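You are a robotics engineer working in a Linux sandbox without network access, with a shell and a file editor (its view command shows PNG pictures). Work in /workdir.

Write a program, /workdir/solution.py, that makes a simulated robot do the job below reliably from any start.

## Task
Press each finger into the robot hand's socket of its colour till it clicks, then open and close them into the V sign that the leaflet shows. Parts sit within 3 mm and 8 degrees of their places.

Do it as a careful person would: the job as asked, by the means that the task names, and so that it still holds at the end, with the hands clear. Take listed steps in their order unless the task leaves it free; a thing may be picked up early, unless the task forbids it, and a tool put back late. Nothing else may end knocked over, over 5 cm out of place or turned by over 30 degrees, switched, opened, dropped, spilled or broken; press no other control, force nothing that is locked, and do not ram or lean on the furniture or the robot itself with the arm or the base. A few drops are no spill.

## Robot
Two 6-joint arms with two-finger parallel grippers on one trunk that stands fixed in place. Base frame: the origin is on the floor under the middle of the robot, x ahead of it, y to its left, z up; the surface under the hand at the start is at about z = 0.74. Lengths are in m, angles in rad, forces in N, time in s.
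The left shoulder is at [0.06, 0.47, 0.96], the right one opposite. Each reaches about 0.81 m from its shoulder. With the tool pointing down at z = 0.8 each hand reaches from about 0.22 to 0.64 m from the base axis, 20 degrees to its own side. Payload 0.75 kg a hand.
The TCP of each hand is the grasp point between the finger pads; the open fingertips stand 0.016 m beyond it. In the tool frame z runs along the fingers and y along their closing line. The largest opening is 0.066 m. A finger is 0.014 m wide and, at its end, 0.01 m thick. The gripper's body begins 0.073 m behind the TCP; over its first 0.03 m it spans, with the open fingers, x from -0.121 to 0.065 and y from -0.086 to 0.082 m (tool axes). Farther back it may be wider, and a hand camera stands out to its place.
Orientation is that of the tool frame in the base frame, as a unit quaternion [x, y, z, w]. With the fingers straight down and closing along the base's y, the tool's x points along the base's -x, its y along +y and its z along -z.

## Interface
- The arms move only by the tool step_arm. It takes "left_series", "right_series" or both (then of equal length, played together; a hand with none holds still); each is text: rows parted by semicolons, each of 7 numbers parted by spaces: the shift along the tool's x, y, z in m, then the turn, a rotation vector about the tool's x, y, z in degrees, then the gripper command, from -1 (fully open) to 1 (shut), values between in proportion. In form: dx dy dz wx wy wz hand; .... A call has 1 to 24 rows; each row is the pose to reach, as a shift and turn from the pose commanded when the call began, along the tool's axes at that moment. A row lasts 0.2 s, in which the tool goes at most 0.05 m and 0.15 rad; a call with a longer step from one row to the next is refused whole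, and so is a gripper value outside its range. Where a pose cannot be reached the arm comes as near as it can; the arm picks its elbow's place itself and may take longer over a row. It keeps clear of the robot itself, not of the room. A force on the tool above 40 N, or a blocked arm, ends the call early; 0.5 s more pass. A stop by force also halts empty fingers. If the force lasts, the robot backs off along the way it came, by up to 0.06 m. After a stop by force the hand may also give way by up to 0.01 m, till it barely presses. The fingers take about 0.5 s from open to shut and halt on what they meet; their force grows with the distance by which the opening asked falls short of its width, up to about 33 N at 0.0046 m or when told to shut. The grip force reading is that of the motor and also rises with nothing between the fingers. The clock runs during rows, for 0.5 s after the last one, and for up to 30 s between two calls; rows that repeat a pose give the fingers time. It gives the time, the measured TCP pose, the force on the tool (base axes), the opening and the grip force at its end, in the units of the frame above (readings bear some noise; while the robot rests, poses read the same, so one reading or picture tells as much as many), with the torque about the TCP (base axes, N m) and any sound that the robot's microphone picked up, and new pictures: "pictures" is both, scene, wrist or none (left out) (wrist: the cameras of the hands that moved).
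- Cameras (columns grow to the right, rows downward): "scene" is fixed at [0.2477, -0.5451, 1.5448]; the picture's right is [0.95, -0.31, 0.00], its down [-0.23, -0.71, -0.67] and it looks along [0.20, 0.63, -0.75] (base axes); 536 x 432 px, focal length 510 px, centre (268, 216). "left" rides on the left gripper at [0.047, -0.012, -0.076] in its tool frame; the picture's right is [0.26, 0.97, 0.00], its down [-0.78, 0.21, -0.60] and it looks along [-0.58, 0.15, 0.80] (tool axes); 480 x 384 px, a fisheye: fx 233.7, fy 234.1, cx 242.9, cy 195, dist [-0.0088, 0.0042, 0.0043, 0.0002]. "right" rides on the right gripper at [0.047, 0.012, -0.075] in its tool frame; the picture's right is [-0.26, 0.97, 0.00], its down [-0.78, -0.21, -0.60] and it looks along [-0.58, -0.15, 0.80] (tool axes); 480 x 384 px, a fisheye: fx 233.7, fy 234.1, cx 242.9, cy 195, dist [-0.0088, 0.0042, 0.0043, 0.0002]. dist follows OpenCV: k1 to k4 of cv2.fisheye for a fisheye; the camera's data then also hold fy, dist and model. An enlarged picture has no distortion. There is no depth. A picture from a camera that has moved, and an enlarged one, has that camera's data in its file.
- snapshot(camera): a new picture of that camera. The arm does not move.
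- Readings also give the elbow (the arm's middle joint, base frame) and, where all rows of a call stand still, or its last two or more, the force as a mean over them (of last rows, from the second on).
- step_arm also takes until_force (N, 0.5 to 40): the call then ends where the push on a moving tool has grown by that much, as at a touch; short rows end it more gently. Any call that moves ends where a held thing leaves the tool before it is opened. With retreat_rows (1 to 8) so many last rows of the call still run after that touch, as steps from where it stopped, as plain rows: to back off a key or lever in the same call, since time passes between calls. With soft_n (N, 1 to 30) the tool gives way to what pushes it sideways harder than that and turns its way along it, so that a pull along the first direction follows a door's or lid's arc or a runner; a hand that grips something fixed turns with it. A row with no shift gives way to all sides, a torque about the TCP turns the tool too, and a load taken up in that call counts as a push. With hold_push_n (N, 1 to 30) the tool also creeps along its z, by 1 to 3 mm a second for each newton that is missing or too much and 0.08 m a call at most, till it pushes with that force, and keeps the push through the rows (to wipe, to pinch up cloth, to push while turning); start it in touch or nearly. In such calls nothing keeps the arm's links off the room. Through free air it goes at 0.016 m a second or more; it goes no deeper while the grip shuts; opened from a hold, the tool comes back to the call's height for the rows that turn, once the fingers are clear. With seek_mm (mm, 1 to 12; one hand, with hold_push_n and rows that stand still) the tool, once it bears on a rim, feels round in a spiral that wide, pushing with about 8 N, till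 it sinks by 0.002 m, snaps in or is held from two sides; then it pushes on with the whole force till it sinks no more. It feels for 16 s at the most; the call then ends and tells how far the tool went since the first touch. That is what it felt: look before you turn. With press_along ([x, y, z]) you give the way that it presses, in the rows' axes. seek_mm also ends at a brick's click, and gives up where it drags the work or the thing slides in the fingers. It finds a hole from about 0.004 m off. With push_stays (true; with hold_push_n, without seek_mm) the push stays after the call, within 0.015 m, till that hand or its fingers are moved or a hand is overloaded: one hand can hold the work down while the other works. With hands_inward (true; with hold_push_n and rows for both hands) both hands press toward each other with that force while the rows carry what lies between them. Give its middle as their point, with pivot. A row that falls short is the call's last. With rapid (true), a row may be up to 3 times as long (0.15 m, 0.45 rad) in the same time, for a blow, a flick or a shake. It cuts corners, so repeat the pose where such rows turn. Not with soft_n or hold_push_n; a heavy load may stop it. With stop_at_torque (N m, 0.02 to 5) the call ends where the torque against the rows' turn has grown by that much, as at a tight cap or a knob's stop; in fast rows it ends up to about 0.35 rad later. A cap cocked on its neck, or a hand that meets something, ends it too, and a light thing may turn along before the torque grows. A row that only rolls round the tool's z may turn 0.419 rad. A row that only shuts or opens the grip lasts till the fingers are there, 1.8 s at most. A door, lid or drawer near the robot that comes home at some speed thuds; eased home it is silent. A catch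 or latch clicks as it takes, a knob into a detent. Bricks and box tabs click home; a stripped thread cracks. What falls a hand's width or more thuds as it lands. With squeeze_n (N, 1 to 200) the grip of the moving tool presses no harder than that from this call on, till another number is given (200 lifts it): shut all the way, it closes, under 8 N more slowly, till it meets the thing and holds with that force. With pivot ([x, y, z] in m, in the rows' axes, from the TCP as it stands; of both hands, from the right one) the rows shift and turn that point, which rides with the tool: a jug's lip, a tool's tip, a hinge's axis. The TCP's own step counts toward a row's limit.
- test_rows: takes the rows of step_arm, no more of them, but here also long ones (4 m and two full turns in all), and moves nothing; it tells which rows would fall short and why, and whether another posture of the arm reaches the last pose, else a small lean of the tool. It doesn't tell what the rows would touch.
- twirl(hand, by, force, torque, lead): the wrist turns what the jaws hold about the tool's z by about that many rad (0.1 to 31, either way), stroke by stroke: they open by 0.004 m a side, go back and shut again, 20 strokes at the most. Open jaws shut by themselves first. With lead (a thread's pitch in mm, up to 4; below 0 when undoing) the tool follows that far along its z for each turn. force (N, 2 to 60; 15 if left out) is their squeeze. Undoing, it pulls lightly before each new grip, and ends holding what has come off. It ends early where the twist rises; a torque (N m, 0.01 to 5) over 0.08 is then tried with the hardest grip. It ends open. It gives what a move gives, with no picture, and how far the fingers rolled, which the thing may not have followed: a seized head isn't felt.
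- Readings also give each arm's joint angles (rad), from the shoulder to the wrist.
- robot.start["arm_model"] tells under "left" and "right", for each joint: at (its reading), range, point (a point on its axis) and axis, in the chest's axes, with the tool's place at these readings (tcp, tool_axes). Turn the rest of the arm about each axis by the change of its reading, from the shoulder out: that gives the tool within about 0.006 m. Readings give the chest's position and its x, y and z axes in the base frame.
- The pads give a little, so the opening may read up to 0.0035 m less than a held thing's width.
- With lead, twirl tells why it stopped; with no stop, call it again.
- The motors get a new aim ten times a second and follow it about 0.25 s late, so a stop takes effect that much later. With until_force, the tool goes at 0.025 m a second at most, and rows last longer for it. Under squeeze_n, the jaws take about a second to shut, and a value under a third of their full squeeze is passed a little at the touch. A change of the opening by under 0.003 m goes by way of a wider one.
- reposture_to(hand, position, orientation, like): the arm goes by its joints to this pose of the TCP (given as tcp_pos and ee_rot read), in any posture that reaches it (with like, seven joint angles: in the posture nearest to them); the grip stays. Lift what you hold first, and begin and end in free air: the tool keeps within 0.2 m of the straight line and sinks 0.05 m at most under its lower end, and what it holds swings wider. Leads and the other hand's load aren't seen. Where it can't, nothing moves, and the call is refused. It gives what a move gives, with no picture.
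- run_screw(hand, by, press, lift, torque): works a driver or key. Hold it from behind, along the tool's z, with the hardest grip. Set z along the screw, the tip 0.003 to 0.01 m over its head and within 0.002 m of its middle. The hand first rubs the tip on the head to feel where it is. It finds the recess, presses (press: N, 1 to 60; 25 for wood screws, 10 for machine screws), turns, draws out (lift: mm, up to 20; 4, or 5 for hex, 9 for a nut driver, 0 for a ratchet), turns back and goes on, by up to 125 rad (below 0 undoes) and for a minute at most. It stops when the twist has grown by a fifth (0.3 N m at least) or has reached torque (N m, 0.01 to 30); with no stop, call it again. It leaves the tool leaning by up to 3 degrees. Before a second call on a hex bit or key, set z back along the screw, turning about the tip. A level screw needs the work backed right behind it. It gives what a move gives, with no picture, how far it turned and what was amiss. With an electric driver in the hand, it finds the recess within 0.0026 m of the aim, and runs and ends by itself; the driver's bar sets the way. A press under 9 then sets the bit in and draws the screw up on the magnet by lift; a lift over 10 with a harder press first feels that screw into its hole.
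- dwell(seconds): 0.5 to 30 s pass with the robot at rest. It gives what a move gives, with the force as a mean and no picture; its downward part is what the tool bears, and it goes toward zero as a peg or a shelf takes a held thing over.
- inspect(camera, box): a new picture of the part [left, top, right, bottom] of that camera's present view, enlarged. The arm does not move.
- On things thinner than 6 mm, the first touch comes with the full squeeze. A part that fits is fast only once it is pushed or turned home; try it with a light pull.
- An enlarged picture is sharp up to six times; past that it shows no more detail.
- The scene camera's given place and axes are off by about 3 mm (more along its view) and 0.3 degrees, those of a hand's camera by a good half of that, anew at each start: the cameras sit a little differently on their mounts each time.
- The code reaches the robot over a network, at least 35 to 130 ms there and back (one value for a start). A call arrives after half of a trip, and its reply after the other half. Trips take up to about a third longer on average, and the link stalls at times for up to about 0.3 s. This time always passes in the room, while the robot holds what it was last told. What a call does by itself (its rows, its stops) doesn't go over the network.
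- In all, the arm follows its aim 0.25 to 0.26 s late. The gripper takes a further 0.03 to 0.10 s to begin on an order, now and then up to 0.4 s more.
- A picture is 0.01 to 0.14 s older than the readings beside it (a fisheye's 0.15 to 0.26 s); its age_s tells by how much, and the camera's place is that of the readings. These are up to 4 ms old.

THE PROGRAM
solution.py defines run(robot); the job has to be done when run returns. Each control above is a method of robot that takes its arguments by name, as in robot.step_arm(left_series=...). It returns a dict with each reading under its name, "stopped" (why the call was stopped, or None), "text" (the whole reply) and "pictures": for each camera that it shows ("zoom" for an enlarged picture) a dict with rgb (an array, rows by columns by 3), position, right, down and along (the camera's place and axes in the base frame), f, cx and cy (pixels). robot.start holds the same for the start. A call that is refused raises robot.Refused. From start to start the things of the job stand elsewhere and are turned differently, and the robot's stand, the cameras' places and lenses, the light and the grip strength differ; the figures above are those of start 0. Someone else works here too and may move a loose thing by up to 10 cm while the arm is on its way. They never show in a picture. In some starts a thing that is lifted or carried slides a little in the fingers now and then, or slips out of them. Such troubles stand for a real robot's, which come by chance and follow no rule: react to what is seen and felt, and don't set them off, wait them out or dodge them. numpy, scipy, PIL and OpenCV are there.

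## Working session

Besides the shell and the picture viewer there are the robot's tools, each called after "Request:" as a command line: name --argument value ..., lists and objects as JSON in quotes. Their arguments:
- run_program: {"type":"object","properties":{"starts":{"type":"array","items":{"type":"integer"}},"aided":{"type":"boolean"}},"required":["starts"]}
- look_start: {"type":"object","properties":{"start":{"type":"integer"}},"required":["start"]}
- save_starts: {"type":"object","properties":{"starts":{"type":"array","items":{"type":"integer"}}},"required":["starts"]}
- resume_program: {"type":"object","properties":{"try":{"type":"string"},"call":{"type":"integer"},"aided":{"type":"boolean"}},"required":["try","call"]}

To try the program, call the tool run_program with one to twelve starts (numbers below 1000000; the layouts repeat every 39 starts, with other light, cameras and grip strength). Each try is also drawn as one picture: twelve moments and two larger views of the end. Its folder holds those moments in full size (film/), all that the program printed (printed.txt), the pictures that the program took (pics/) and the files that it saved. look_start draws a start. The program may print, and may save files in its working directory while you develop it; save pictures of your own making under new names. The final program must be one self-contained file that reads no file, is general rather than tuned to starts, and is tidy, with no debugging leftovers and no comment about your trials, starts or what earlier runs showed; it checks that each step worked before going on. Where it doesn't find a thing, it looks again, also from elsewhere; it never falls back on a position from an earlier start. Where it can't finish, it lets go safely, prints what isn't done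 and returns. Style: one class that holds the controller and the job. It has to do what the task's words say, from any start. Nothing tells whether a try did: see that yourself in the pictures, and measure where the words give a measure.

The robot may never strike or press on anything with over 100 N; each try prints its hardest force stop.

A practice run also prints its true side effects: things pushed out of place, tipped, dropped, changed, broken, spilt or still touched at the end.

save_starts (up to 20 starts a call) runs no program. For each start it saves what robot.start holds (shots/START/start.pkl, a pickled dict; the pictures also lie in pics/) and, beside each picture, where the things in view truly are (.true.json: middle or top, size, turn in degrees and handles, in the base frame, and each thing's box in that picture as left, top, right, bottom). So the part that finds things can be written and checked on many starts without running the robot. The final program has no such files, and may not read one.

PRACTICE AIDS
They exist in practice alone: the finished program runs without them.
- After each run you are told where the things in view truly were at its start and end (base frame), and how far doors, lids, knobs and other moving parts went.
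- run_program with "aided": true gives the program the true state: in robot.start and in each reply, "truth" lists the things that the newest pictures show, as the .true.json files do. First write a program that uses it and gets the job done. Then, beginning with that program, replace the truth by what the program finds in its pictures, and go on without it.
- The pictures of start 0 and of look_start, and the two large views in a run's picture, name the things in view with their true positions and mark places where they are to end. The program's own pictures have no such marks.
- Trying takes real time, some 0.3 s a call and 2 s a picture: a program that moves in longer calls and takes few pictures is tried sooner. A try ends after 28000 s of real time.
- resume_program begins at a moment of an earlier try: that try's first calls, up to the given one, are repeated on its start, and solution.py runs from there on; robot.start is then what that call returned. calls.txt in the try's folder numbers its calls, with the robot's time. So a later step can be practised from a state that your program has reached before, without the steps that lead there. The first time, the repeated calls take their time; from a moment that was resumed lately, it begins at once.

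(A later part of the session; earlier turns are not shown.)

```bash
cd /workdir && ls && wc -l src/*.py dev/*.py && cat solution.py
```

```text
__pycache__
dev
mont.py
pics
runs
shots
solution.py
src
start0
tmp
tr.sh
   68 src/a_geometry.py
   68 src/b_shapes.py
   76 src/c_models.py
  228 src/d_vision.py
   49 src/e_arm.py
   76 src/f_room.py
  117 src/g_grips.py
   47 src/m_job.py
  207 src/p_plan.py
  109 src/q_moves.py
   67 src/r_look.py
  139 src/s_fetch.py
   99 dev/aid.py
   41 dev/ba.py
   50 dev/base.py
  103 dev/ctl.py
   40 dev/fit_fing.py
   30 dev/fit_fing2.py
   20 dev/fit_hand.py
   16 dev/layouts.py
   14 dev/lib.py
   23 dev/off.py
    9 dev/plot.py
   59 dev/pm.py
   52 dev/tools.py
 1807 total
import sys; sys.path.insert(0,'/workdir/dev')
from aid import *
AFTER={'green':('blue','yellow'),'red':('yellow',)}
def run(robot):
    j=Dev(Spy(robot)); j.from_truth(); todo=['blue','yellow','green','red','orange']
    try:
        while todo:
            for n in todo:
                if any(m in todo for m in AFTER.get(n,())): continue
                ch=grips(n,j.fingers[n].bends)
                p=j.fetch_plan(n,[o for side in SIDES for o in j.picks(n,side,ch)],ch)
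                if p: break
            if p is None: print('no plan',todo); break
            print(n,ps(p)); j.fetch(n,p); todo.remove(n); print('clicked',j.clicked)
    except Exception as e:
        log(traceback.format_exc()); print(repr(e))
```

```bash
cd /workdir && cat src/a_geometry.py src/b_shapes.py src/c_models.py
```

```text
import functools
import itertools
from types import SimpleNamespace

import cv2
import numpy as np
from scipy.spatial import ConvexHull
from scipy.spatial.transform import Rotation

MM = 0.001
DEG = np.pi / 180
X, Y, Z = np.eye(3)


# ---------------------------------------------------------------- poses

def pose(turn=(0, 0, 0), at=(0, 0, 0)):
    """4 x 4 pose from a rotation vector and a position."""
    T = np.eye(4)
    T[:3, :3] = cv2.Rodrigues(np.asarray(turn, float))[0]
    T[:3, 3] = at
    return T


def shift(x=0.0, y=0.0, z=0.0):
    T = np.eye(4)
    T[:3, 3] = x, y, z
    return T


def spin(axis, degrees):
    return pose(axis * degrees * DEG)


def inv(T):
    U = np.eye(4)
    U[:3, :3] = T[:3, :3].T
    U[:3, 3] = -U[:3, :3] @ T[:3, 3]
    return U


def carry(T, points):
    return np.asarray(points) @ T[:3, :3].T + T[:3, 3]


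def turn_of(T):
    return Rotation.from_matrix(T[:3, :3]).as_rotvec()


def unit(v):
    return v / np.maximum(np.linalg.norm(v, axis=-1, keepdims=True), 1e-12)


def between(A, B, t):
    """The pose a share t of the way from A to B."""
    D = inv(A) @ B
    return A @ pose(turn_of(D) * t, D[:3, 3] * t)


def apart(A, B):
    """Distance and angle between two poses."""
    D = inv(A) @ B
    return np.linalg.norm(D[:3, 3]), np.linalg.norm(turn_of(D))


def heading(T):
    return np.degrees(np.arctan2(T[1, 0], T[0, 0]))


# ---------------------------------------------------------------- shapes (drawn in mm)

WHITE, BLACK, SHADE, RED, ORANGE, YELLOW, GREEN, BLUE, UNKNOWN = range(9)


def outline(half_x, half_y, radius=0.0, steps=4):
    """Corner points of a rounded rectangle, counter-clockwise."""
    points = []
    for k, (sx, sy) in enumerate([(1, 1), (-1, 1), (-1, -1), (1, -1)]):
        for a in np.radians(90 * k + np.linspace(0, 90, steps + 1 if radius else 1)):
            points.append([sx * (half_x - radius) + radius * np.cos(a), sy * (half_y - radius) + radius * np.sin(a)])
    return np.array(points)


def circle(radius, steps=24):
    a = np.arange(steps) * 2 * np.pi / steps
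    return radius * np.c_[np.cos(a), np.sin(a)]


def stack(*layers, at=(0, 0)):
    """Points of (outline, height) layers."""
    return np.vstack([np.c_[points + at, np.full(len(points), z)] for points, z in layers])


def prism(points, z0, z1, at=(0, 0)):
    return stack((points, z0), (points, z1), at=at)


def edge_samples(a, b, normals, tones, spacing):
    """Rows of point, direction, the two faces' normals, inner and outer tone and share of the length."""
    length = np.linalg.norm(b - a)
    n = max(1, round(length / spacing))
    return [np.r_[a + (b - a) * (i + 0.5) / n, (b - a) / length, *normals, *tones, length / n] for i in range(n)]


def solid(points, tone, sharp=False, spacing=1.5):
    """A convex solid. Its silhouette counts as an edge, and so do its creases if it is sharp."""
    points = np.asarray(points, float) * MM
    hull = ConvexHull(points)
    rows = []
    for i, near in enumerate(hull.neighbors):
        for k, j in enumerate(near):
            if j > i and hull.equations[i, :3] @ hull.equations[j, :3] < 0.9999:
                a, b = points[np.delete(hull.simplices[i], k)]
                rows += edge_samples(a, b, hull.equations[[i, j], :3], (tone, UNKNOWN), spacing * MM)
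    middle = (points.min(0) + points.max(0)) / 2
    return SimpleNamespace(planes=np.unique(hull.equations.round(7), axis=0), middle=middle, tone=tone, sharp=sharp,
                           radius=np.linalg.norm(points - middle, axis=1).max(), edges=np.array(rows), marks=[])


def mark(host, points, normal, inside, outside, spacing=1.5, slope=0.0):
    """Draws a closed line (counter-clockwise about normal) on a solid; slope leans its face inward."""
    points = np.asarray(points, float) * MM
    for a, b in zip(points, np.roll(points, -1, 0)):
        outward = unit(np.cross(b - a, normal))
        host.marks += edge_samples(a, b, (unit(normal - slope * outward), outward), (inside, outside), spacing * MM)


def body(*solids):
    """A rigid group of solids with all their edge samples in one table."""
    rows = [np.c_[table, np.full((len(table), 3), (i, kind, s.sharp))]
            for i, s in enumerate(solids) for kind, table in enumerate((s.edges, s.marks)) if len(table)]
    t = np.vstack(rows)
    return SimpleNamespace(solids=solids, point=t[:, :3], direction=t[:, 3:6], n1=t[:, 6:9], n2=t[:, 9:12],
                           inside=t[:, 12].astype(int), outside=t[:, 13].astype(int), length=t[:, 14],
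                           owner=t[:, 15].astype(int), drawn=t[:, 16] > 0, sharp=t[:, 17] > 0)



# ---------------------------------------------------------------- the parts
# The hand's frame sits on the middle of its top face, with the palm toward -y. A finger's frame sits under its
# collar and is turned like the hand once it is in its socket. The holder's frame sits on the thumb's slot.

def finger_shape(tone, slot, socket, hinge, lengths):
    """A finger: a base with peg and collar, then one segment for each length, each on a hinge about its x."""
    hinge = shift(z=18 * MM) @ hinge
    section, arc = outline(8.8, 8.3, 4.7), np.radians(np.arange(0, 181, 20))
    cheek = np.vstack([8.2 * np.c_[np.cos(arc), np.sin(arc)], [[-8.2, -10], [8.2, -10]]])

    def cheeks(T):
        return [solid(carry(T, prism(cheek, 4.8 * s, 9.2 * s)[:, [2, 0, 1]] * MM) / MM, WHITE, True) for s in (1, -1)]

    def shaft(end):
        return [solid(prism(circle(7, 16), -4.6, 4.6)[:, [2, 0, 1]], WHITE), solid(prism(outline(4.6, 6), 0, 11), WHITE),
                solid(prism(section, 11, end), WHITE)]

    peg = prism(np.array([[3.4, -4.5], [5.8, 4.5], [-5.8, 4.5], [-3.4, -4.5]]), -14, 0)
    bodies = [body(solid(prism(outline(9.15, 8.9), 0, 8.7), tone), solid(peg, tone), *cheeks(hinge))]
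    bodies += [body(*shaft(length - 10), *cheeks(shift(z=length * MM))) for length in lengths[:-1]]
    end = lengths[-1]
    dome = [(section * scale, end - drop) for scale, drop in ((1, 17), (1, 9.9), (0.94, 5.8), (0.78, 2.3), (0.54, 0))]
    bodies.append(body(*shaft(end - 17), solid(stack(*dome), tone)))
    return SimpleNamespace(tone=tone, slot=shift(slot * MM), socket=shift(*np.array(socket) * MM), hinge=hinge,
                           lengths=np.array(lengths) * MM, bodies=bodies)


FINGERS = {"blue": finger_shape(BLUE, -92, (-36, 0, 0), spin(Y, -8), (34.3, 35)),
           "red": finger_shape(RED, -46, (36, 0, 0), spin(Y, 12), (39.1, 43.2)),
           "orange": finger_shape(ORANGE, 0, (64, -24, -62), spin(Z, -90), (59.2,)),
           "green": finger_shape(GREEN, 46, (-12, 0, 0), spin(Y, -7), (40.2, 42.1)),
           "yellow": finger_shape(YELLOW, 92, (12, 0, 0), spin(Y, -7), (45.1, 44.5))}


def segments(name, T, bends):
    """Poses of a finger's base and segments, for its hinges' angles in degrees."""
    shape = FINGERS[name]
    poses, joint = [T], T @ shape.hinge
    for length, bend in zip(shape.lengths, bends):
        poses.append(joint @ spin(X, bend))
        joint = poses[-1] @ shift(z=length)
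    return poses


def hand_shape():
    bar = solid(prism(outline(50, 13, 4), -16, 0), WHITE, True, 2)
    block = solid(prism(outline(13, 13, 4), -78, -62, at=(64, -24)), WHITE, True, 2)
    rim = np.array([[4.6, -6], [7.7, 6], [-7.7, 6], [-4.6, -6]])
    hole = np.array([[3.7, -4.8], [6.2, 4.8], [-6.2, 4.8], [-3.7, -4.8]])
    for name, finger in FINGERS.items():
        host, (x, y, z) = block if name == "orange" else bar, finger.socket[:3, 3] / MM
        mark(host, stack((rim, z), at=(x, y)), Z, WHITE, WHITE)
        mark(host, stack((hole, z - 1.0), at=(x, y)), Z, SHADE, WHITE, slope=1.0)
        mark(host, prism(circle(5.2, 16), y - 13.3, 0, at=(x, z - 7.7))[:16, [0, 2, 1]], -Y, finger.tone, WHITE)
    palm = stack(*[(outline(half, 13, 3, 2), z) for half, z in ((50, -16), (49, -48), (24, -86))])
    strut = prism(np.array([[20, -13], [44, 8], [76, -14], [76, -35], [54, -36]]), -85, -78)
    column = stack((circle(28, 32), -98), (circle(30, 32), -100), (circle(33.5, 32), -135))
    plate = stack((outline(76, 68, 12), -156), (outline(76, 68, 12), -148), (outline(68, 59, 1, 2), -140))
    return body(bar, block, *[solid(points, tone, spacing=4) for points, tone in (
        (palm, WHITE), (prism(outline(20.6, 16.8, 3, 2), -98, -86), WHITE), (strut, WHITE), (column, BLACK),
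        (prism(circle(36, 32), -140, -135), BLACK), (plate, WHITE))])


HAND = hand_shape()
HOLDER = body(solid(prism(outline(114.6, 24.6), -36, 0, at=(0, 8)), BLACK, spacing=3))
JAW_MIDDLE = shift(x=4.2 * MM)
JAW_TIP = solid([[s * x, y, z] for s in (1, -1) for x, y, z in (
    (5.1, -0.2, 15.1), (5.1, 0.3, 15.1), (24, 5, -39), (12.6, 25, -30))], BLACK)
JAW = body(JAW_TIP, solid(prism(outline(26, 10), -75, -36, at=(0, 17)), BLACK))


def jaws(T, opening, shape=JAW):
    return [(shape, T @ JAW_MIDDLE @ spin(Z, turn) @ shift(y=opening / 2)) for turn in (0, 180)]
```

```bash
cd /workdir && cat src/d_vision.py src/e_arm.py
```

```text
# ---------------------------------------------------------------- matching shapes to pictures

GREY = np.ones(3) / 3
TINTS = {RED: (1, -0.5, -0.5), ORANGE: (1, -0.15, -0.85), YELLOW: (0.55, 0.45, -1), GREEN: (-0.65, 1, -0.35),
         BLUE: (-0.8, -0.2, 1)}
CHANNELS = np.array([TINTS.get(tone, GREY) for tone in range(9)], np.float32)


def camera_pose(picture):
    u, _, vt = np.linalg.svd(np.column_stack([picture["right"], picture["down"], picture["along"]]))
    T = shift(*picture["position"])
    T[:3, :3] = u @ vt
    return T


def project(picture, points):
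    """Pixel positions of points given in the camera's frame."""
    flat, depth = points[..., :2], points[..., 2:]
    if picture.get("model") == "fisheye":
        angle = np.arctan2(np.linalg.norm(flat, axis=-1, keepdims=True), depth)
        ideal = unit(flat) * angle * np.polyval([*picture["dist"][::-1], 1], angle ** 2)
    else:
        ideal = flat / np.maximum(depth, 1e-4)
    return ideal * [picture["f"], picture.get("fy", picture["f"])] + [picture["cx"] - 0.5, picture["cy"] - 0.5]


def first_hit(scene, rays, skip=None, grow=None):
    """Range and tone of the first solid that each unit ray from the camera meets. scene: (body, pose) pairs."""
    reach, tone = np.full(len(rays), np.inf), np.full(len(rays), UNKNOWN)
    for b, (thing, T) in enumerate(scene):
        eye, local = inv(T)[:3, 3], rays @ T[:3, :3]
        margin = grow[b] if grow else 0.0
        for i, s in enumerate(thing.solids):
            to = s.middle - eye
            near = to @ to - (local @ to) ** 2 < (s.radius + 2 * margin) ** 2
            if skip is not None:
                near &= (skip[0] != b) | (skip[1] != i)
            near = np.flatnonzero(near)
            rate = local[near] @ s.planes[:, :3].T
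            t = (margin - s.planes[:, :3] @ eye - s.planes[:, 3]) / np.where(np.abs(rate) < 1e-9, 1e-9, rate)
            enter = np.where(rate < 0, t, -np.inf).max(1, initial=-np.inf)
            leave = np.where(rate >= 0, t, np.inf).min(1, initial=np.inf)
            hit = (enter < leave) & (leave > 0) & (enter < reach[near])
            reach[near[hit]], tone[near[hit]] = enter[hit], s.tone
    return reach, tone


def visible_edges(picture, scene, blockers=(), most=900):
    """Samples of the scene's edges that the picture should show, each with the contrast to expect across it."""
    rows = []
    for b, (thing, T) in enumerate(scene):
        view = unit(inv(T)[:3, 3] - thing.point)
        f1, f2 = (thing.n1 * view).sum(1), (thing.n2 * view).sum(1)
        rim = (f1 * f2 < 0) & ~thing.drawn
        crease = thing.sharp & ~thing.drawn & (np.minimum(f1, f2) > 0.15) & ((thing.n1 * thing.n2).sum(1) < 0.8)
        i = np.flatnonzero(rim | crease | thing.drawn & (f1 > 0.2))
        outward = np.where(thing.drawn[i, None], thing.n2[i], thing.n1[i] + thing.n2[i])
        rows.append(np.c_[thing.point[i], carry(T, thing.point[i]), thing.direction[i] @ T[:3, :3].T,
                          outward @ T[:3, :3].T, thing.length[i], np.full(len(i), b), thing.owner[i], thing.inside[i],
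                          thing.outside[i], rim[i], crease[i]])
    t = np.vstack(rows)
    pixel = project(picture, t[:, 3:6])
    height, width = picture["rgb"].shape[:2]
    keep = np.flatnonzero((t[:, 5] > 0.01) & (pixel > 3).all(1) & (pixel < [width - 4, height - 4]).all(1))
    keep = keep[::max(1, len(keep) // (2 * most))]
    t, pixel = t[keep], pixel[keep]
    point, link, owner = t[:, 3:6], t[:, 13].astype(int), t[:, 14].astype(int)
    inside, outside, rim, crease = t[:, 15].astype(int), t[:, 16].astype(int), t[:, 17] > 0, t[:, 18] > 0
    ray, distance = unit(point), np.linalg.norm(point, axis=1)
    across = unit(np.cross(ray, t[:, 6:9]))
    across *= np.where((across * t[:, 9:12]).sum(1) < 0, -1, 1)[:, None]
    step = np.maximum(0.4 * MM, distance / picture["f"])[:, None]
    beyond, tone = first_hit(scene, unit(point + step * across), (link, owner))
    within, _ = first_hit(scene, unit(point - step * across), (link, owner))
    seen = within > distance - 1.0 * MM
    outside = np.where(rim, tone, np.where(crease, inside, outside))
    seen &= ~(rim & (outside == inside) & ((beyond < distance + 3 * MM) | (inside != WHITE)))
    if blockers:
        screen, _ = first_hit(blockers, ray, grow=[1.0 * MM] * len(blockers))
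        seen &= screen > distance - 1.5 * MM
        outside = np.where(rim & (screen < beyond), BLACK, outside)
        seen &= (inside != BLACK) | ~np.isfinite(screen)
    tangent = project(picture, point + 0.1 * MM * t[:, 6:9]) - pixel
    normal = unit(tangent[:, ::-1] * [1, -1])
    normal *= np.where((normal * (project(picture, point + 0.1 * MM * across) - pixel)).sum(1) < 0, -1, 1)[:, None]

    tinted_in, tinted_out = np.isin(inside, list(TINTS)), np.isin(outside, list(TINTS))
    channel = np.where(tinted_in, inside, np.where(tinted_out, outside, WHITE))
    rise = np.select([tinted_in, tinted_out, inside == outside, np.isin(inside, (BLACK, SHADE)), outside == BLACK],
                     [-1, 1, 0, 1, -1], 0)
    trust = np.select([tinted_in | tinted_out, rise != 0, outside == UNKNOWN], [2.0, 1.0, 0.6], 0.4)
    weight = trust * t[:, 12] * np.linalg.norm(tangent, axis=1) / (0.1 * MM)
    i = np.flatnonzero(seen & (weight > 0))
    return SimpleNamespace(local=t[i, :3], link=link[i], pixel=pixel[i], normal=normal[i], channel=channel[i],
                           rise=rise[i], weight=weight[i])


def gradients(picture, blur):
    """Gradient of each tone's channel; a clear step gives about 1 or more."""
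    cache = picture.setdefault("gradients", {})
    if blur not in cache:
        rgb = cv2.GaussianBlur(picture["rgb"].astype(np.float32), (0, 0), blur)
        level = 0.5 * cv2.dilate(rgb.max(2), np.ones((7, 7))) + 0.25 * np.percentile(rgb, 95) + 5
        gain = (16 * np.hypot(blur, 0.8) / level)[..., None]
        cache[blur] = [cv2.Sobel(rgb, cv2.CV_32F, dx, 1 - dx, scale=1 / 8) @ CHANNELS.T * gain for dx in (1, 0)]
    return cache[blur]


def contrast(gx, gy, nx, ny, rise):
    """How well a gradient shows an edge with this normal; rise is the sign to expect, or 0 for either."""
    over, askew = gx * nx + gy * ny, np.abs(gx * ny - gy * nx)
    return np.maximum(np.where(rise == 0, np.abs(over), over * rise) - 0.7 * askew, 0)


def nearest_edges(picture, edges, span):
    """How far along its normal each sample finds its edge, and how sure that is."""
    steps = np.linspace(-span, span, 2 * int(min(2 * span, 14)) + 1)
    at = edges.pixel[:, None] + steps[:, None] * edges.normal[:, None]
    u, v = np.clip(at, 0, np.array(picture["rgb"].shape[1::-1]) - 1.001).transpose(2, 0, 1)
    i, j, channel = v.astype(int), u.astype(int), edges.channel[:, None]
    a, b = v - i, u - j
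    gx, gy = [(g[i, j, channel] * (1 - b) + g[i, j + 1, channel] * b) * (1 - a)
              + (g[i + 1, j, channel] * (1 - b) + g[i + 1, j + 1, channel] * b) * a
              for g in gradients(picture, 0.7 if span < 6 else 1.5)]
    value = contrast(gx, gy, edges.normal[:, :1], edges.normal[:, 1:], edges.rise[:, None])
    left, mid, right = value[:, :-2], value[:, 1:-1], value[:, 2:]
    strength = mid / (mid + 0.6) * (mid > left) * (mid >= right)
    i, k = np.arange(len(mid)), np.argmax(strength * np.exp(-0.8 * (steps[1:-1] / span) ** 2), 1)
    fine = 0.5 * (right - left)[i, k] / np.maximum((2 * mid - left - right)[i, k], 1e-6)
    return steps[k + 1] + np.clip(fine, -0.5, 0.5) * (steps[1] - steps[0]), strength[i, k]


def linearised(view, edges, x):
    """Pixel positions of the edge samples at parameters x, and their derivatives."""
    def pixels(parameters):
        poses = np.array([T for _, T in view.build(parameters)])[edges.link]
        return project(view.picture, np.einsum("nij,nj->ni", poses[:, :3, :3], edges.local) + poses[:, :3, 3])

    at = pixels(x)
    return at, np.stack([pixels(x + d) - at for d in 1e-3 * np.eye(len(x))], 2) * 1e3


def guesses(view, count, stride=3):
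    """The likeliest parameters, by trying many turns of the shapes at every slide across the picture."""
    chance, size = np.random.default_rng(0), view.size
    edges = visible_edges(view.picture, view.build(np.zeros(size)), view.blockers)
    if len(edges.weight) < 10:
        return []
    total = np.cumsum(edges.weight)
    some = np.searchsorted(total, np.linspace(0, total[-1], 242)[1:-1])
    edges = SimpleNamespace(**{key: value[some] for key, value in vars(edges).items()})
    at, J = linearised(view, edges, np.zeros(size))
    mean = J.mean(0)
    slide_to_x = mean.T @ np.linalg.inv(mean @ mean.T + 1e-6 * np.eye(2))
    reach = int(np.clip(2.8 * np.linalg.norm(mean, 2), 2 * stride, 100) / stride)
    slides = stride * (np.moveaxis(np.indices((2 * reach + 1,) * 2)[::-1], 0, 2) - reach)

    direction = np.round(np.arctan2(edges.normal[:, 1], edges.normal[:, 0]) / (np.pi / 8)).astype(int)
    kinds, kind = np.unique(np.c_[edges.channel, edges.rise, direction], axis=0, return_inverse=True)
    gx, gy = [g[::stride, ::stride] for g in gradients(view.picture, 0.75 * stride)]
    maps = np.array([contrast(gx[..., c], gy[..., c], np.cos(d * np.pi / 8), np.sin(d * np.pi / 8), r) for c, r, d in kinds])
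    maps = np.pad(maps / (maps + 0.6), [(0, 0), (2 * reach,) * 2, (2 * reach,) * 2], constant_values=0.1).astype(np.float32)
    windows = np.lib.stride_tricks.sliding_window_view(maps, slides.shape[:2], (1, 2))

    def tried(x):
        x = x - slide_to_x @ mean @ x
        u, v = np.clip(np.round((at + J @ x) / stride).astype(int) + reach, 0, np.array(windows.shape[2:0:-1]) - 1).T
        slid = x + slides @ slide_to_x.T
        score = windows[kind.ravel(), v, u].mean(0) * np.exp(-0.01 * (slid ** 2).sum(2))
        return score.max(), slid.reshape(-1, size)[score.argmax()]

    trials = [tried(x) for x in chance.normal(0, 1, (250, size)) * np.linspace(0, 1.5, 250)[:, None] ** 0.3]
    for jitter in (0.5, 0.25):
        trials = sorted(trials, key=lambda trial: -trial[0])[:12]
        trials += [tried(x + chance.normal(0, jitter, size)) for _, x in trials for _ in range(10)]
    found = []
    for _, x in sorted(trials, key=lambda trial: -trial[0]):
        if len(found) < count and all(np.linalg.norm(J @ (x - other), axis=1).mean() > 2 * stride for other in found):
            found.append(x)
    return found


def refine(view, x):
    """Moves the parameters till the shapes' edges lie on the picture's. Tells what share of the edges was found."""
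    for stage, reach in enumerate((9, 9, 6, 6, 4, 3, 2.5, 2.5)):
        if stage in (0, 2, 5):
            edges = visible_edges(view.picture, view.build(x), view.blockers)
        if len(edges.weight) < 10:
            return SimpleNamespace(x=x, error=np.ones(len(x)), share=0.0, found=0.0)
        edges.pixel, J = linearised(view, edges, x)
        J = np.einsum("nij,ni->nj", J, edges.normal)
        gap, strength = nearest_edges(view.picture, edges, reach)
        move = np.zeros(len(x))
        for _ in range(4):
            w = edges.weight * strength / 25 / (1 + ((gap - J @ move) / (0.3 * reach)) ** 2) ** 2
            H = J.T * w @ J + np.eye(len(x))
            move = np.linalg.solve(H, J.T @ (w * gap) - x)
        x = x + move
    found = edges.weight @ ((np.abs(gap - J @ move) < 1.2) & (strength > 0.25))
    return SimpleNamespace(x=x, error=np.sqrt(np.diag(np.linalg.inv(H))), share=found / edges.weight.sum(), found=found)


def fit(view, search):
    """Fits a view's parameters, each of which is expected within about 1 of 0.

    The view has a picture, blockers and build(parameters), which gives (body, pose in the camera's frame) pairs.
    """
    results = [refine(view, x) for x in [np.zeros(view.size), *(guesses(view, 3) if search else [])]]
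    return max(results, key=lambda result: np.sqrt(result.share * result.found) * np.exp(-0.01 * result.x @ result.x))


def camera_mount(picture, tool, opening):
    """A wrist camera's true pose in its tool's frame, from where it shows the jaws."""
    def mount(x):
        return shift(*1.7 * MM * x) @ inv(tool) @ camera_pose(picture)

    tip = body(JAW_TIP)
    result = fit(SimpleNamespace(picture=picture, build=lambda x: jaws(inv(mount(x)), opening, tip), blockers=[], size=3), True)
    return mount(result.x)


def in_view(lens, camera, points, blockers):
    """Which points a wrist camera at this pose has in its picture, clear of the blockers (given in its frame)."""
    points = carry(inv(camera), points)
    pixel = project(lens, points)
    inside = ((pixel > 15) & (pixel < np.array(lens["rgb"].shape[1::-1]) - 15)).all(1)
    return inside & (first_hit(blockers, unit(points))[0] > np.linalg.norm(points, axis=1))

# ---------------------------------------------------------------- arm kinematics

def arm_geometry(model, chest):
    """Link lengths, joint senses and ranges of a waist-shoulder-elbow arm with a three-axis wrist."""
    real = [0, 1, 3, 4, 5, 6]
    shoulder, elbow, wrist = np.array(model["point"])[[1, 3, 5]]
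    sense = np.sign(model["axis"][0][2])
    upper = np.linalg.norm(elbow - shoulder)
    return SimpleNamespace(real=real, shoulder=shoulder + chest, upper=upper, fore=np.linalg.norm(wrist - elbow),
                           tool=np.linalg.norm(model["tcp"] - wrist), sense=np.array([sense, 1, 1, sense, 1, sense]),
                           crook=np.arccos((elbow - shoulder)[2] / upper) - model["at"][1],
                           limits=np.array(model["range"])[real])


def links(arm, joints):
    """Poses of shoulder, elbow, wrist (before its roll) and tool."""
    q = joints * arm.sense
    shoulder = pose(Z * q[0], arm.shoulder) @ pose(Y * (q[1] + arm.crook))
    elbow = shoulder @ pose(Y * (q[2] - arm.crook), Z * arm.upper)
    wrist = elbow @ pose(Z * q[3], Z * arm.fore) @ pose(Y * q[4])
    return shoulder, elbow, wrist, wrist @ pose(Z * q[5], Z * arm.tool)


def posture(arm, T):
    """Joint angles, elbow up and wrist bent forward, that put the tool at T (one pose or an array of them)."""
    wrist = T[..., :3, 3] - arm.tool * T[..., :3, 2] - arm.shoulder
    span = np.linalg.norm(wrist, axis=-1)
    bend = np.arccos(np.clip((span ** 2 - arm.upper ** 2 - arm.fore ** 2) / (2 * arm.upper * arm.fore), -1, 1))
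    lean = np.arccos(wrist[..., 2] / span) - np.arctan2(arm.fore * np.sin(bend), arm.upper + arm.fore * np.cos(bend))
    waist = np.arctan2(wrist[..., 1], wrist[..., 0])
    cw, sw, cp, sp = np.cos(waist), np.sin(waist), np.cos(lean + bend), np.sin(lean + bend)
    forearm = np.array([[cw * cp, sw * cp, -sp], [-sw, cw, 0 * cw], [cw * sp, sw * sp, cp]])
    R = np.einsum("ij...,...jk->ik...", forearm, T[..., :3, :3])
    return arm.sense * np.stack([waist, lean - arm.crook, bend + arm.crook, np.arctan2(R[1, 2], R[0, 2]),
                                 np.arccos(np.clip(R[2, 2], -1, 1)), np.arctan2(R[2, 1], -R[2, 0])], -1)


def strain(arm, joints, spare=0.12):
    """A cost that grows toward the joints' limits and the straight elbow and wrist, and is infinite close to them."""
    lowest = np.maximum(arm.limits[:, 0], [-np.inf, -np.inf, arm.crook + 0.2, -np.inf, 0.2, -np.inf])
    slack = np.minimum(joints - lowest, arm.limits[:, 1] - joints) - spare
    return np.where(slack.min(-1) > 0, 2 * np.exp(-np.abs(slack) / 0.2).sum(-1), np.inf)


def dead_band(arm, joints):
    """How far each joint's aim can lie below and above its angle before it moves; the shoulder's takes in the sag."""
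    wrist = links(arm, joints)[2][:3, 3] - arm.shoulder
    return -0.001 * np.array([2, 7 + 72 * np.hypot(*wrist[:2]), 11, 1, 4, 1.5]), 0.001 * np.array([2, 0, 1, 1, 1.5, 1.5])
```

```bash
cd /workdir && cat src/f_room.py src/g_grips.py src/m_job.py
```

```text
# ---------------------------------------------------------------- keeping clear
# A box is a 4 x 4 array: its pose above, and in the last row its half sizes and the gap to keep round it.

def boxes(*spans, gap=0.0):
    """Boxes from spans (x0, x1, y0, y1, z0, z1) in mm."""
    spans = np.array(spans, float).reshape(-1, 3, 2) * MM
    out = np.tile(np.eye(4), (len(spans), 1, 1))
    out[:, :3, 3], out[:, 3, :3], out[:, 3, 3] = spans.mean(2), np.abs(np.diff(spans)[..., 0]) / 2, gap * MM
    return out


def moved(T, group, gap=0.0):
    out = group.copy()
    out[:, :3] = T[:3, :3] @ group[:, :3]
    out[:, :3, 3] += T[:3, 3]
    out[:, 3, 3] += gap * MM
    return out


def clearance(A, B, enough=0.04):
    """The least spare distance between two groups of boxes, by separating axes; at most enough."""
    reach = [np.linalg.norm(group[:, 3, :3], axis=1) + group[:, 3, 3] for group in (A, B)]
    offset = B[None, :, :3, 3] - A[:, None, :3, 3]
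    i, j = np.nonzero((offset ** 2).sum(2) < (reach[0][:, None] + reach[1] + enough) ** 2)
    if not len(i):
        return enough
    a, b, back = A[i, 3, :3], B[j, 3, :3], A[i, :3, :3].transpose(0, 2, 1)
    R, t = back @ B[j, :3, :3], back @ offset[i, j, :, None]
    size, m, n = np.abs(R), [1, 2, 0], [2, 0, 1]
    faces_a = np.abs(t[..., 0]) - a - (size * b[:, None]).sum(2)
    faces_b = np.abs((t * R).sum(1)) - b - (size * a[..., None]).sum(1)
    edges = (np.abs(t[:, n] * R[:, m] - t[:, m] * R[:, n]) - a[:, m, None] * size[:, n] - a[:, n, None] * size[:, m]
             - b[:, None, m] * size[:, :, n] - b[:, None, n] * size[:, :, m])
    edges = np.where(size < 0.999, edges / np.sqrt(np.maximum(1 - R ** 2, 1e-6)), -np.inf)
    gaps = np.c_[faces_a, faces_b, edges.reshape(-1, 9)].max(1) - A[i, 3, 3] - B[j, 3, 3]
    return min(gaps.min(), enough)


HAND_BOXES = boxes((-50, 50, -13, 13, -60, 0), (-42, 42, -17, 17, -98, -60), (51, 77, -37, -11, -78, -62),
                   (20, 76, -36, 8, -85, -78), (-34, 34, -34, 34, -140, -98), (-76, 76, -68, 68, -156, -140))
HOLDER_BOXES = boxes((-115, 115, -17, 33, -36, 0))
WRIST_BOXES = boxes((-21, 21, -86, 86, -98, -73), (-32, 32, -86, 86, -106, -96), (28, 65, -24, 24, -100, -73),
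                    (-121, -68, -28, 28, -130, -76), (-70, 28, -24, 24, -130, -104), (-38, 38, -38, 38, -220, -130), gap=3)
JAW_BOXES = boxes(*[(-half, half, 0, thick, back, front) for front, back, half, thick in (
    (16, 11, 7.5, 10), (11, 5, 9.5, 10.5), (5, -2, 12, 12), (-2, -9, 14.5, 14), (-9, -17, 17.5, 16), (-17, -26, 20.5, 19.5),
    (-26, -38, 25, 24), (-38, -73, 28, 27))])


def jaw_boxes(opening):
    return np.concatenate([moved(T, JAW_BOXES) for _, T in jaws(np.eye(4), opening)])


@functools.cache
def gripper_boxes(opening):
    return np.concatenate([jaw_boxes(opening), WRIST_BOXES])


def arm_boxes(arm, joints, carried):
    """The arm's links, with boxes that ride on its tool."""
    shoulder, elbow, _, tool = links(arm, joints)
    return np.concatenate([moved(tool, carried), moved(shoulder, LINK_BOXES), moved(elbow, LINK_BOXES)])


LINK_BOXES = boxes((-38, 38, -38, 38, -20, 320), gap=10)


def finger_boxes(name, T, bends):
    """One group of boxes for the base and one for each segment."""
    shape = FINGERS[name]
    groups = [np.concatenate([boxes((-8, 8, -8.9, 8.9, 0, 8.7), (-5.8, 5.8, -4.5, 4.5, -14, 0)),
                              moved(shape.hinge, boxes((-9.2, 9.2, -8.2, 8.2, -9, 7)))])]
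    groups += [boxes((-9.2, 9.2, -8.2, 8.2, 9, length / MM + 7)) for length in shape.lengths[:-1]]
    groups.append(boxes((-8.8, 8.8, -8.3, 8.3, 9, shape.lengths[-1] / MM - 3)))
    return [moved(S, group) for S, group in zip(segments(name, T, bends), groups)]


# ---------------------------------------------------------------- ways to hold and to push a finger

SHUT, HELD, OPEN, WIDE = 0.0, 15 * MM, 29 * MM, 66 * MM
BITE = inv(JAW_MIDDLE) @ shift(z=-8 * MM)
DOWN = spin(Y, 180)


def backed(T, *distances):
    """Tool poses drawn back along the tool by these distances in mm."""
    return [T @ shift(z=-d * MM) for d in distances]


def grips(name, bends):
    """The tool poses, in a finger's frame, at which the jaws can close on it."""
    shape, parts = FINGERS[name], segments(name, np.eye(4), bends)
    last = len(shape.lengths)
    spots = [("knuckle", 0, shape.hinge, X, 0.0), ("collar", 0, shift(z=7 * MM), Y, 1.0)]
    for axis in (X, Y):
        spots.append(("end", last, parts[last] @ shift(z=shape.lengths[-1] - 9 * MM), axis, 0.6 + 0.2 * axis[1]))
        spots.append(("shaft", 1, parts[1] @ shift(z=21 * MM), axis, 0.6 + 0.2 * axis[1]))
    if last > 1:
        spots.append(("knuckle", 1, parts[1] @ shift(z=shape.lengths[0]), X, 0.3))
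    else:
        spots.append(("top", 1, parts[1] @ shift(z=shape.lengths[0] - 6 * MM) @ spin(X, 5), X, 1.2))
    own, found = np.concatenate(finger_boxes(name, np.eye(4), bends)), []
    for (kind, part, spot, axis, cost), tilt in itertools.product(spots, range(0, 360, 10)):
        presses = part < 2 and np.hypot(*spot[:2, 3]) < 13 * MM and (part == 0 or bends[0] < 10)
        for flip in (0, 180):
            T = spot @ spin(axis, tilt) @ spin(Z, flip + 90 * axis[0]) @ DOWN @ BITE
            if clearance(moved(T, gripper_boxes(19.5 * MM)), own, MM) > 0.1 * MM and all(
                    clearance(moved(B, gripper_boxes(OPEN)), own, 3 * MM) > 2 * MM for B in backed(T, 15, 35)):
                found.append(SimpleNamespace(T=T, tilt=tilt, kind=kind, part=part, sideways=axis[0] > 0, presses=presses, cost=cost))
    return found


def squeeze_between(A, B):
    """A cost for how close two grippers come when one takes a finger over from the other; infinite if too close."""
    if A[:3, 2] @ B[:3, 2] > 0.75 or np.linalg.norm(A[:3, 3] - B[:3, 3]) < 20 * MM:
        return np.inf
    gap = 15 * MM
    for a, b in [(0, 0), (0, 25), (25, 0), (0, 60), (60, 0)]:
        gap = clearance(moved(*backed(A, a), gripper_boxes(OPEN)), moved(*backed(B, b), gripper_boxes(OPEN)), gap)
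        if gap < 5 * MM:
            return np.inf
    return 12 * MM / gap - 0.8


def tool_turns(tilts, sides, rolls):
    """Tool orientations that lean from straight down by these angles, to so many sides and with so many rolls."""
    return np.array([spin(Z, side) @ spin(Y, tilt) @ spin(Z, roll - side) @ DOWN for tilt in tilts
                     for side in range(0, 360, 360 // sides if tilt else 360) for roll in range(0, 360, 360 // rolls)])


MEETINGS = (np.array([shift(*at) for at in itertools.product(
    (0.33, 0.38, 0.43), (-0.12, -0.06, 0, 0.06, 0.12), (0.92, 0.98, 1.04, 1.1))])[:, None]
    @ tool_turns((0, 25, 50, 75), 12, 12)).reshape(-1, 4, 4)
PUSH_TURNS = tool_turns((0, 10, 20, 32, 45, 60, 75), 18, 18)


def pinches(name, bends, goal, part):
    """A family of strokes that hold the far end of a segment from its sides and take the hinges to the goal.

    at(angles) gives the tool's pose for each stroke in the hand's frame.
    """
    shape = FINGERS[name]
    along = shape.lengths[part - 1] - (9 * MM if part == len(shape.lengths) else 0)
    tilt, lean, flip, ahead, follow = np.array(list(itertools.product(
        range(-40, 91, 10), (0, -10, 10, -20, 20), (90, 270), (0, 4), (0, 0.15, 0.3, 0.45)))).T
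    turns = np.array([spin(X, a) @ spin(Y, b) @ shift(y=-d * MM) @ spin(Z, c) @ DOWN @ BITE @ shift(z=-MM)
                      for a, b, c, d in zip(tilt, lean, flip, ahead)])

    def at(angles):
        back = np.tile(np.eye(4), (len(turns), 1, 1))
        back[:, :3, :3] = Rotation.from_euler("x", follow * sum((angles - bends)[:part]) - sum(angles[:part]), True).as_matrix()
        return segments(name, shape.socket, angles)[part] @ shift(z=along) @ back @ turns

    return SimpleNamespace(at=at, goal=goal, part=part, away=None, opening=np.full(len(turns), OPEN),
                           cost=(lean / 12) ** 2 + np.abs(tilt) / 200 + 0.5 * (0.45 - follow) + ahead / 8)


def pushes(name, bends, goal, part, short):
    """A family of strokes that push a segment, short mm from its far end, with the shut jaws or with one open jaw."""
    shape, sense = FINGERS[name], np.sign(sum((goal - bends)[:part]))
    tips = np.array([[[x, y, z] for y in ys for x, z in ((7, 16), (-7, 16), (10, 8), (-10, 8))]
                     for ys in ((-10, 10), (33, 43), (-43, -33))]) * MM + JAW_MIDDLE[:3, 3]

    def face(angles):
        return segments(name, shape.socket, angles)[part] @ shift(0, sense * 8.3 * MM, shape.lengths[part - 1] - short * MM)

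    turns = PUSH_TURNS[PUSH_TURNS[:, :3, 2] @ face(goal)[:3, 1] * sense < 0.2]
    turn, tip, aside = [index.ravel() for index in np.meshgrid(np.arange(len(turns)), np.arange(3), (0, -5, 5))]
    turns, corners = turns[turn], np.einsum("nij,nkj->nki", turns[turn, :3, :3], tips[tip])

    def at(angles):
        surface, T = face(angles), turns.copy()
        normal = sense * surface[:3, 1]
        height = corners @ normal
        lowest = height.min(1, keepdims=True)
        share = np.exp((lowest - height) / (1.5 * MM))
        touch = np.einsum("nk,nki->ni", share / share.sum(1, keepdims=True), corners)
        T[:, :3, 3] = (surface[:3, 3] + np.outer(aside * MM, surface[:3, 0]) - touch
                       + (touch @ normal - lowest[:, 0])[:, None] * normal)
        return T

    return SimpleNamespace(at=at, goal=goal, part=part, away=lambda angles: sense * face(angles)[:3, 1],
                           opening=np.where(tip, WIDE, SHUT),
                           cost=np.abs(aside) / 10 + np.arccos(-turns[:, 2, 2]) + 0.2 * (tip > 0) + short / 30)


def stand_off(family, angles):
    """The tool poses that lead away from a stroke's touch: just clear of the finger, then farther back."""
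    T = family.at(angles)
    if family.away:
        T = shift(*8 * MM * family.away(angles)) @ T
    return backed(T, 0, 24)


# ---------------------------------------------------------------- the job

TABLE = 0.74
PASS = 2.0
ROOMY = 18 * MM
FOUND = 0.35
SIDES = ("left", "right")
OTHER = {"left": "right", "right": "left"}
PARKED = {"left": shift(0.3, 0.45, 1.1) @ DOWN, "right": shift(0.3, -0.45, 1.1) @ DOWN}
STANDS = {"hand": (HAND, HAND_BOXES, 156 * MM), "holder": (HOLDER, HOLDER_BOXES, 36 * MM)}
BELIEF = {"left": slice(0, 6), "right": slice(6, 12), "hand": slice(12, 15), "holder": slice(15, 18)}
SIGN = {"red": (0, 0), "yellow": (0, 0), "blue": (86, 86), "green": (86, 86), "orange": (86,)}


class Setback(Exception):
    """A step did not work out."""


def cheapest(options, judge, count=1, leeway=0.0):
    """The count options with the least total of their own cost and judge(option), or within a leeway of the least."""
    found = []
    for option in sorted(options, key=lambda o: o.cost):
        if not np.isfinite(option.cost) or len(found) >= count and option.cost + leeway > found[count - 1].total:
            break
        option.total = option.cost + judge(option)
        if np.isfinite(option.total):
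            found = sorted(found + [option], key=lambda o: o.total)
    return found[:count]


class Job:
    def __init__(self, robot):
        self.robot, self.now = robot, robot.start
        self.arms = {side: arm_geometry(self.now["arm_model"][side], np.array(self.now["chest position"])) for side in SIDES}
        self.lead = {side: np.zeros(6) for side in SIDES}
        self.opening = {side: WIDE for side in SIDES}
        self.frames = {name: np.eye(4) for name in ("table", *SIDES)}
        self.fingers = {}
        self.room = None
        self.belief = np.zeros(18)
        self.doubt = np.diag([0.8, 0.8, 0.8, 3, 2, 4] * 2 + [1] * 6) ** 2 * DEG ** 2
        self.mounts = {side: camera_mount(self.now["pictures"][side], self.reading(side), self.now[side + "_grip_width"])
                       for side in SIDES}
        self.heard, self.clicked = [], set()
        self.chance = np.random.default_rng(0)
```

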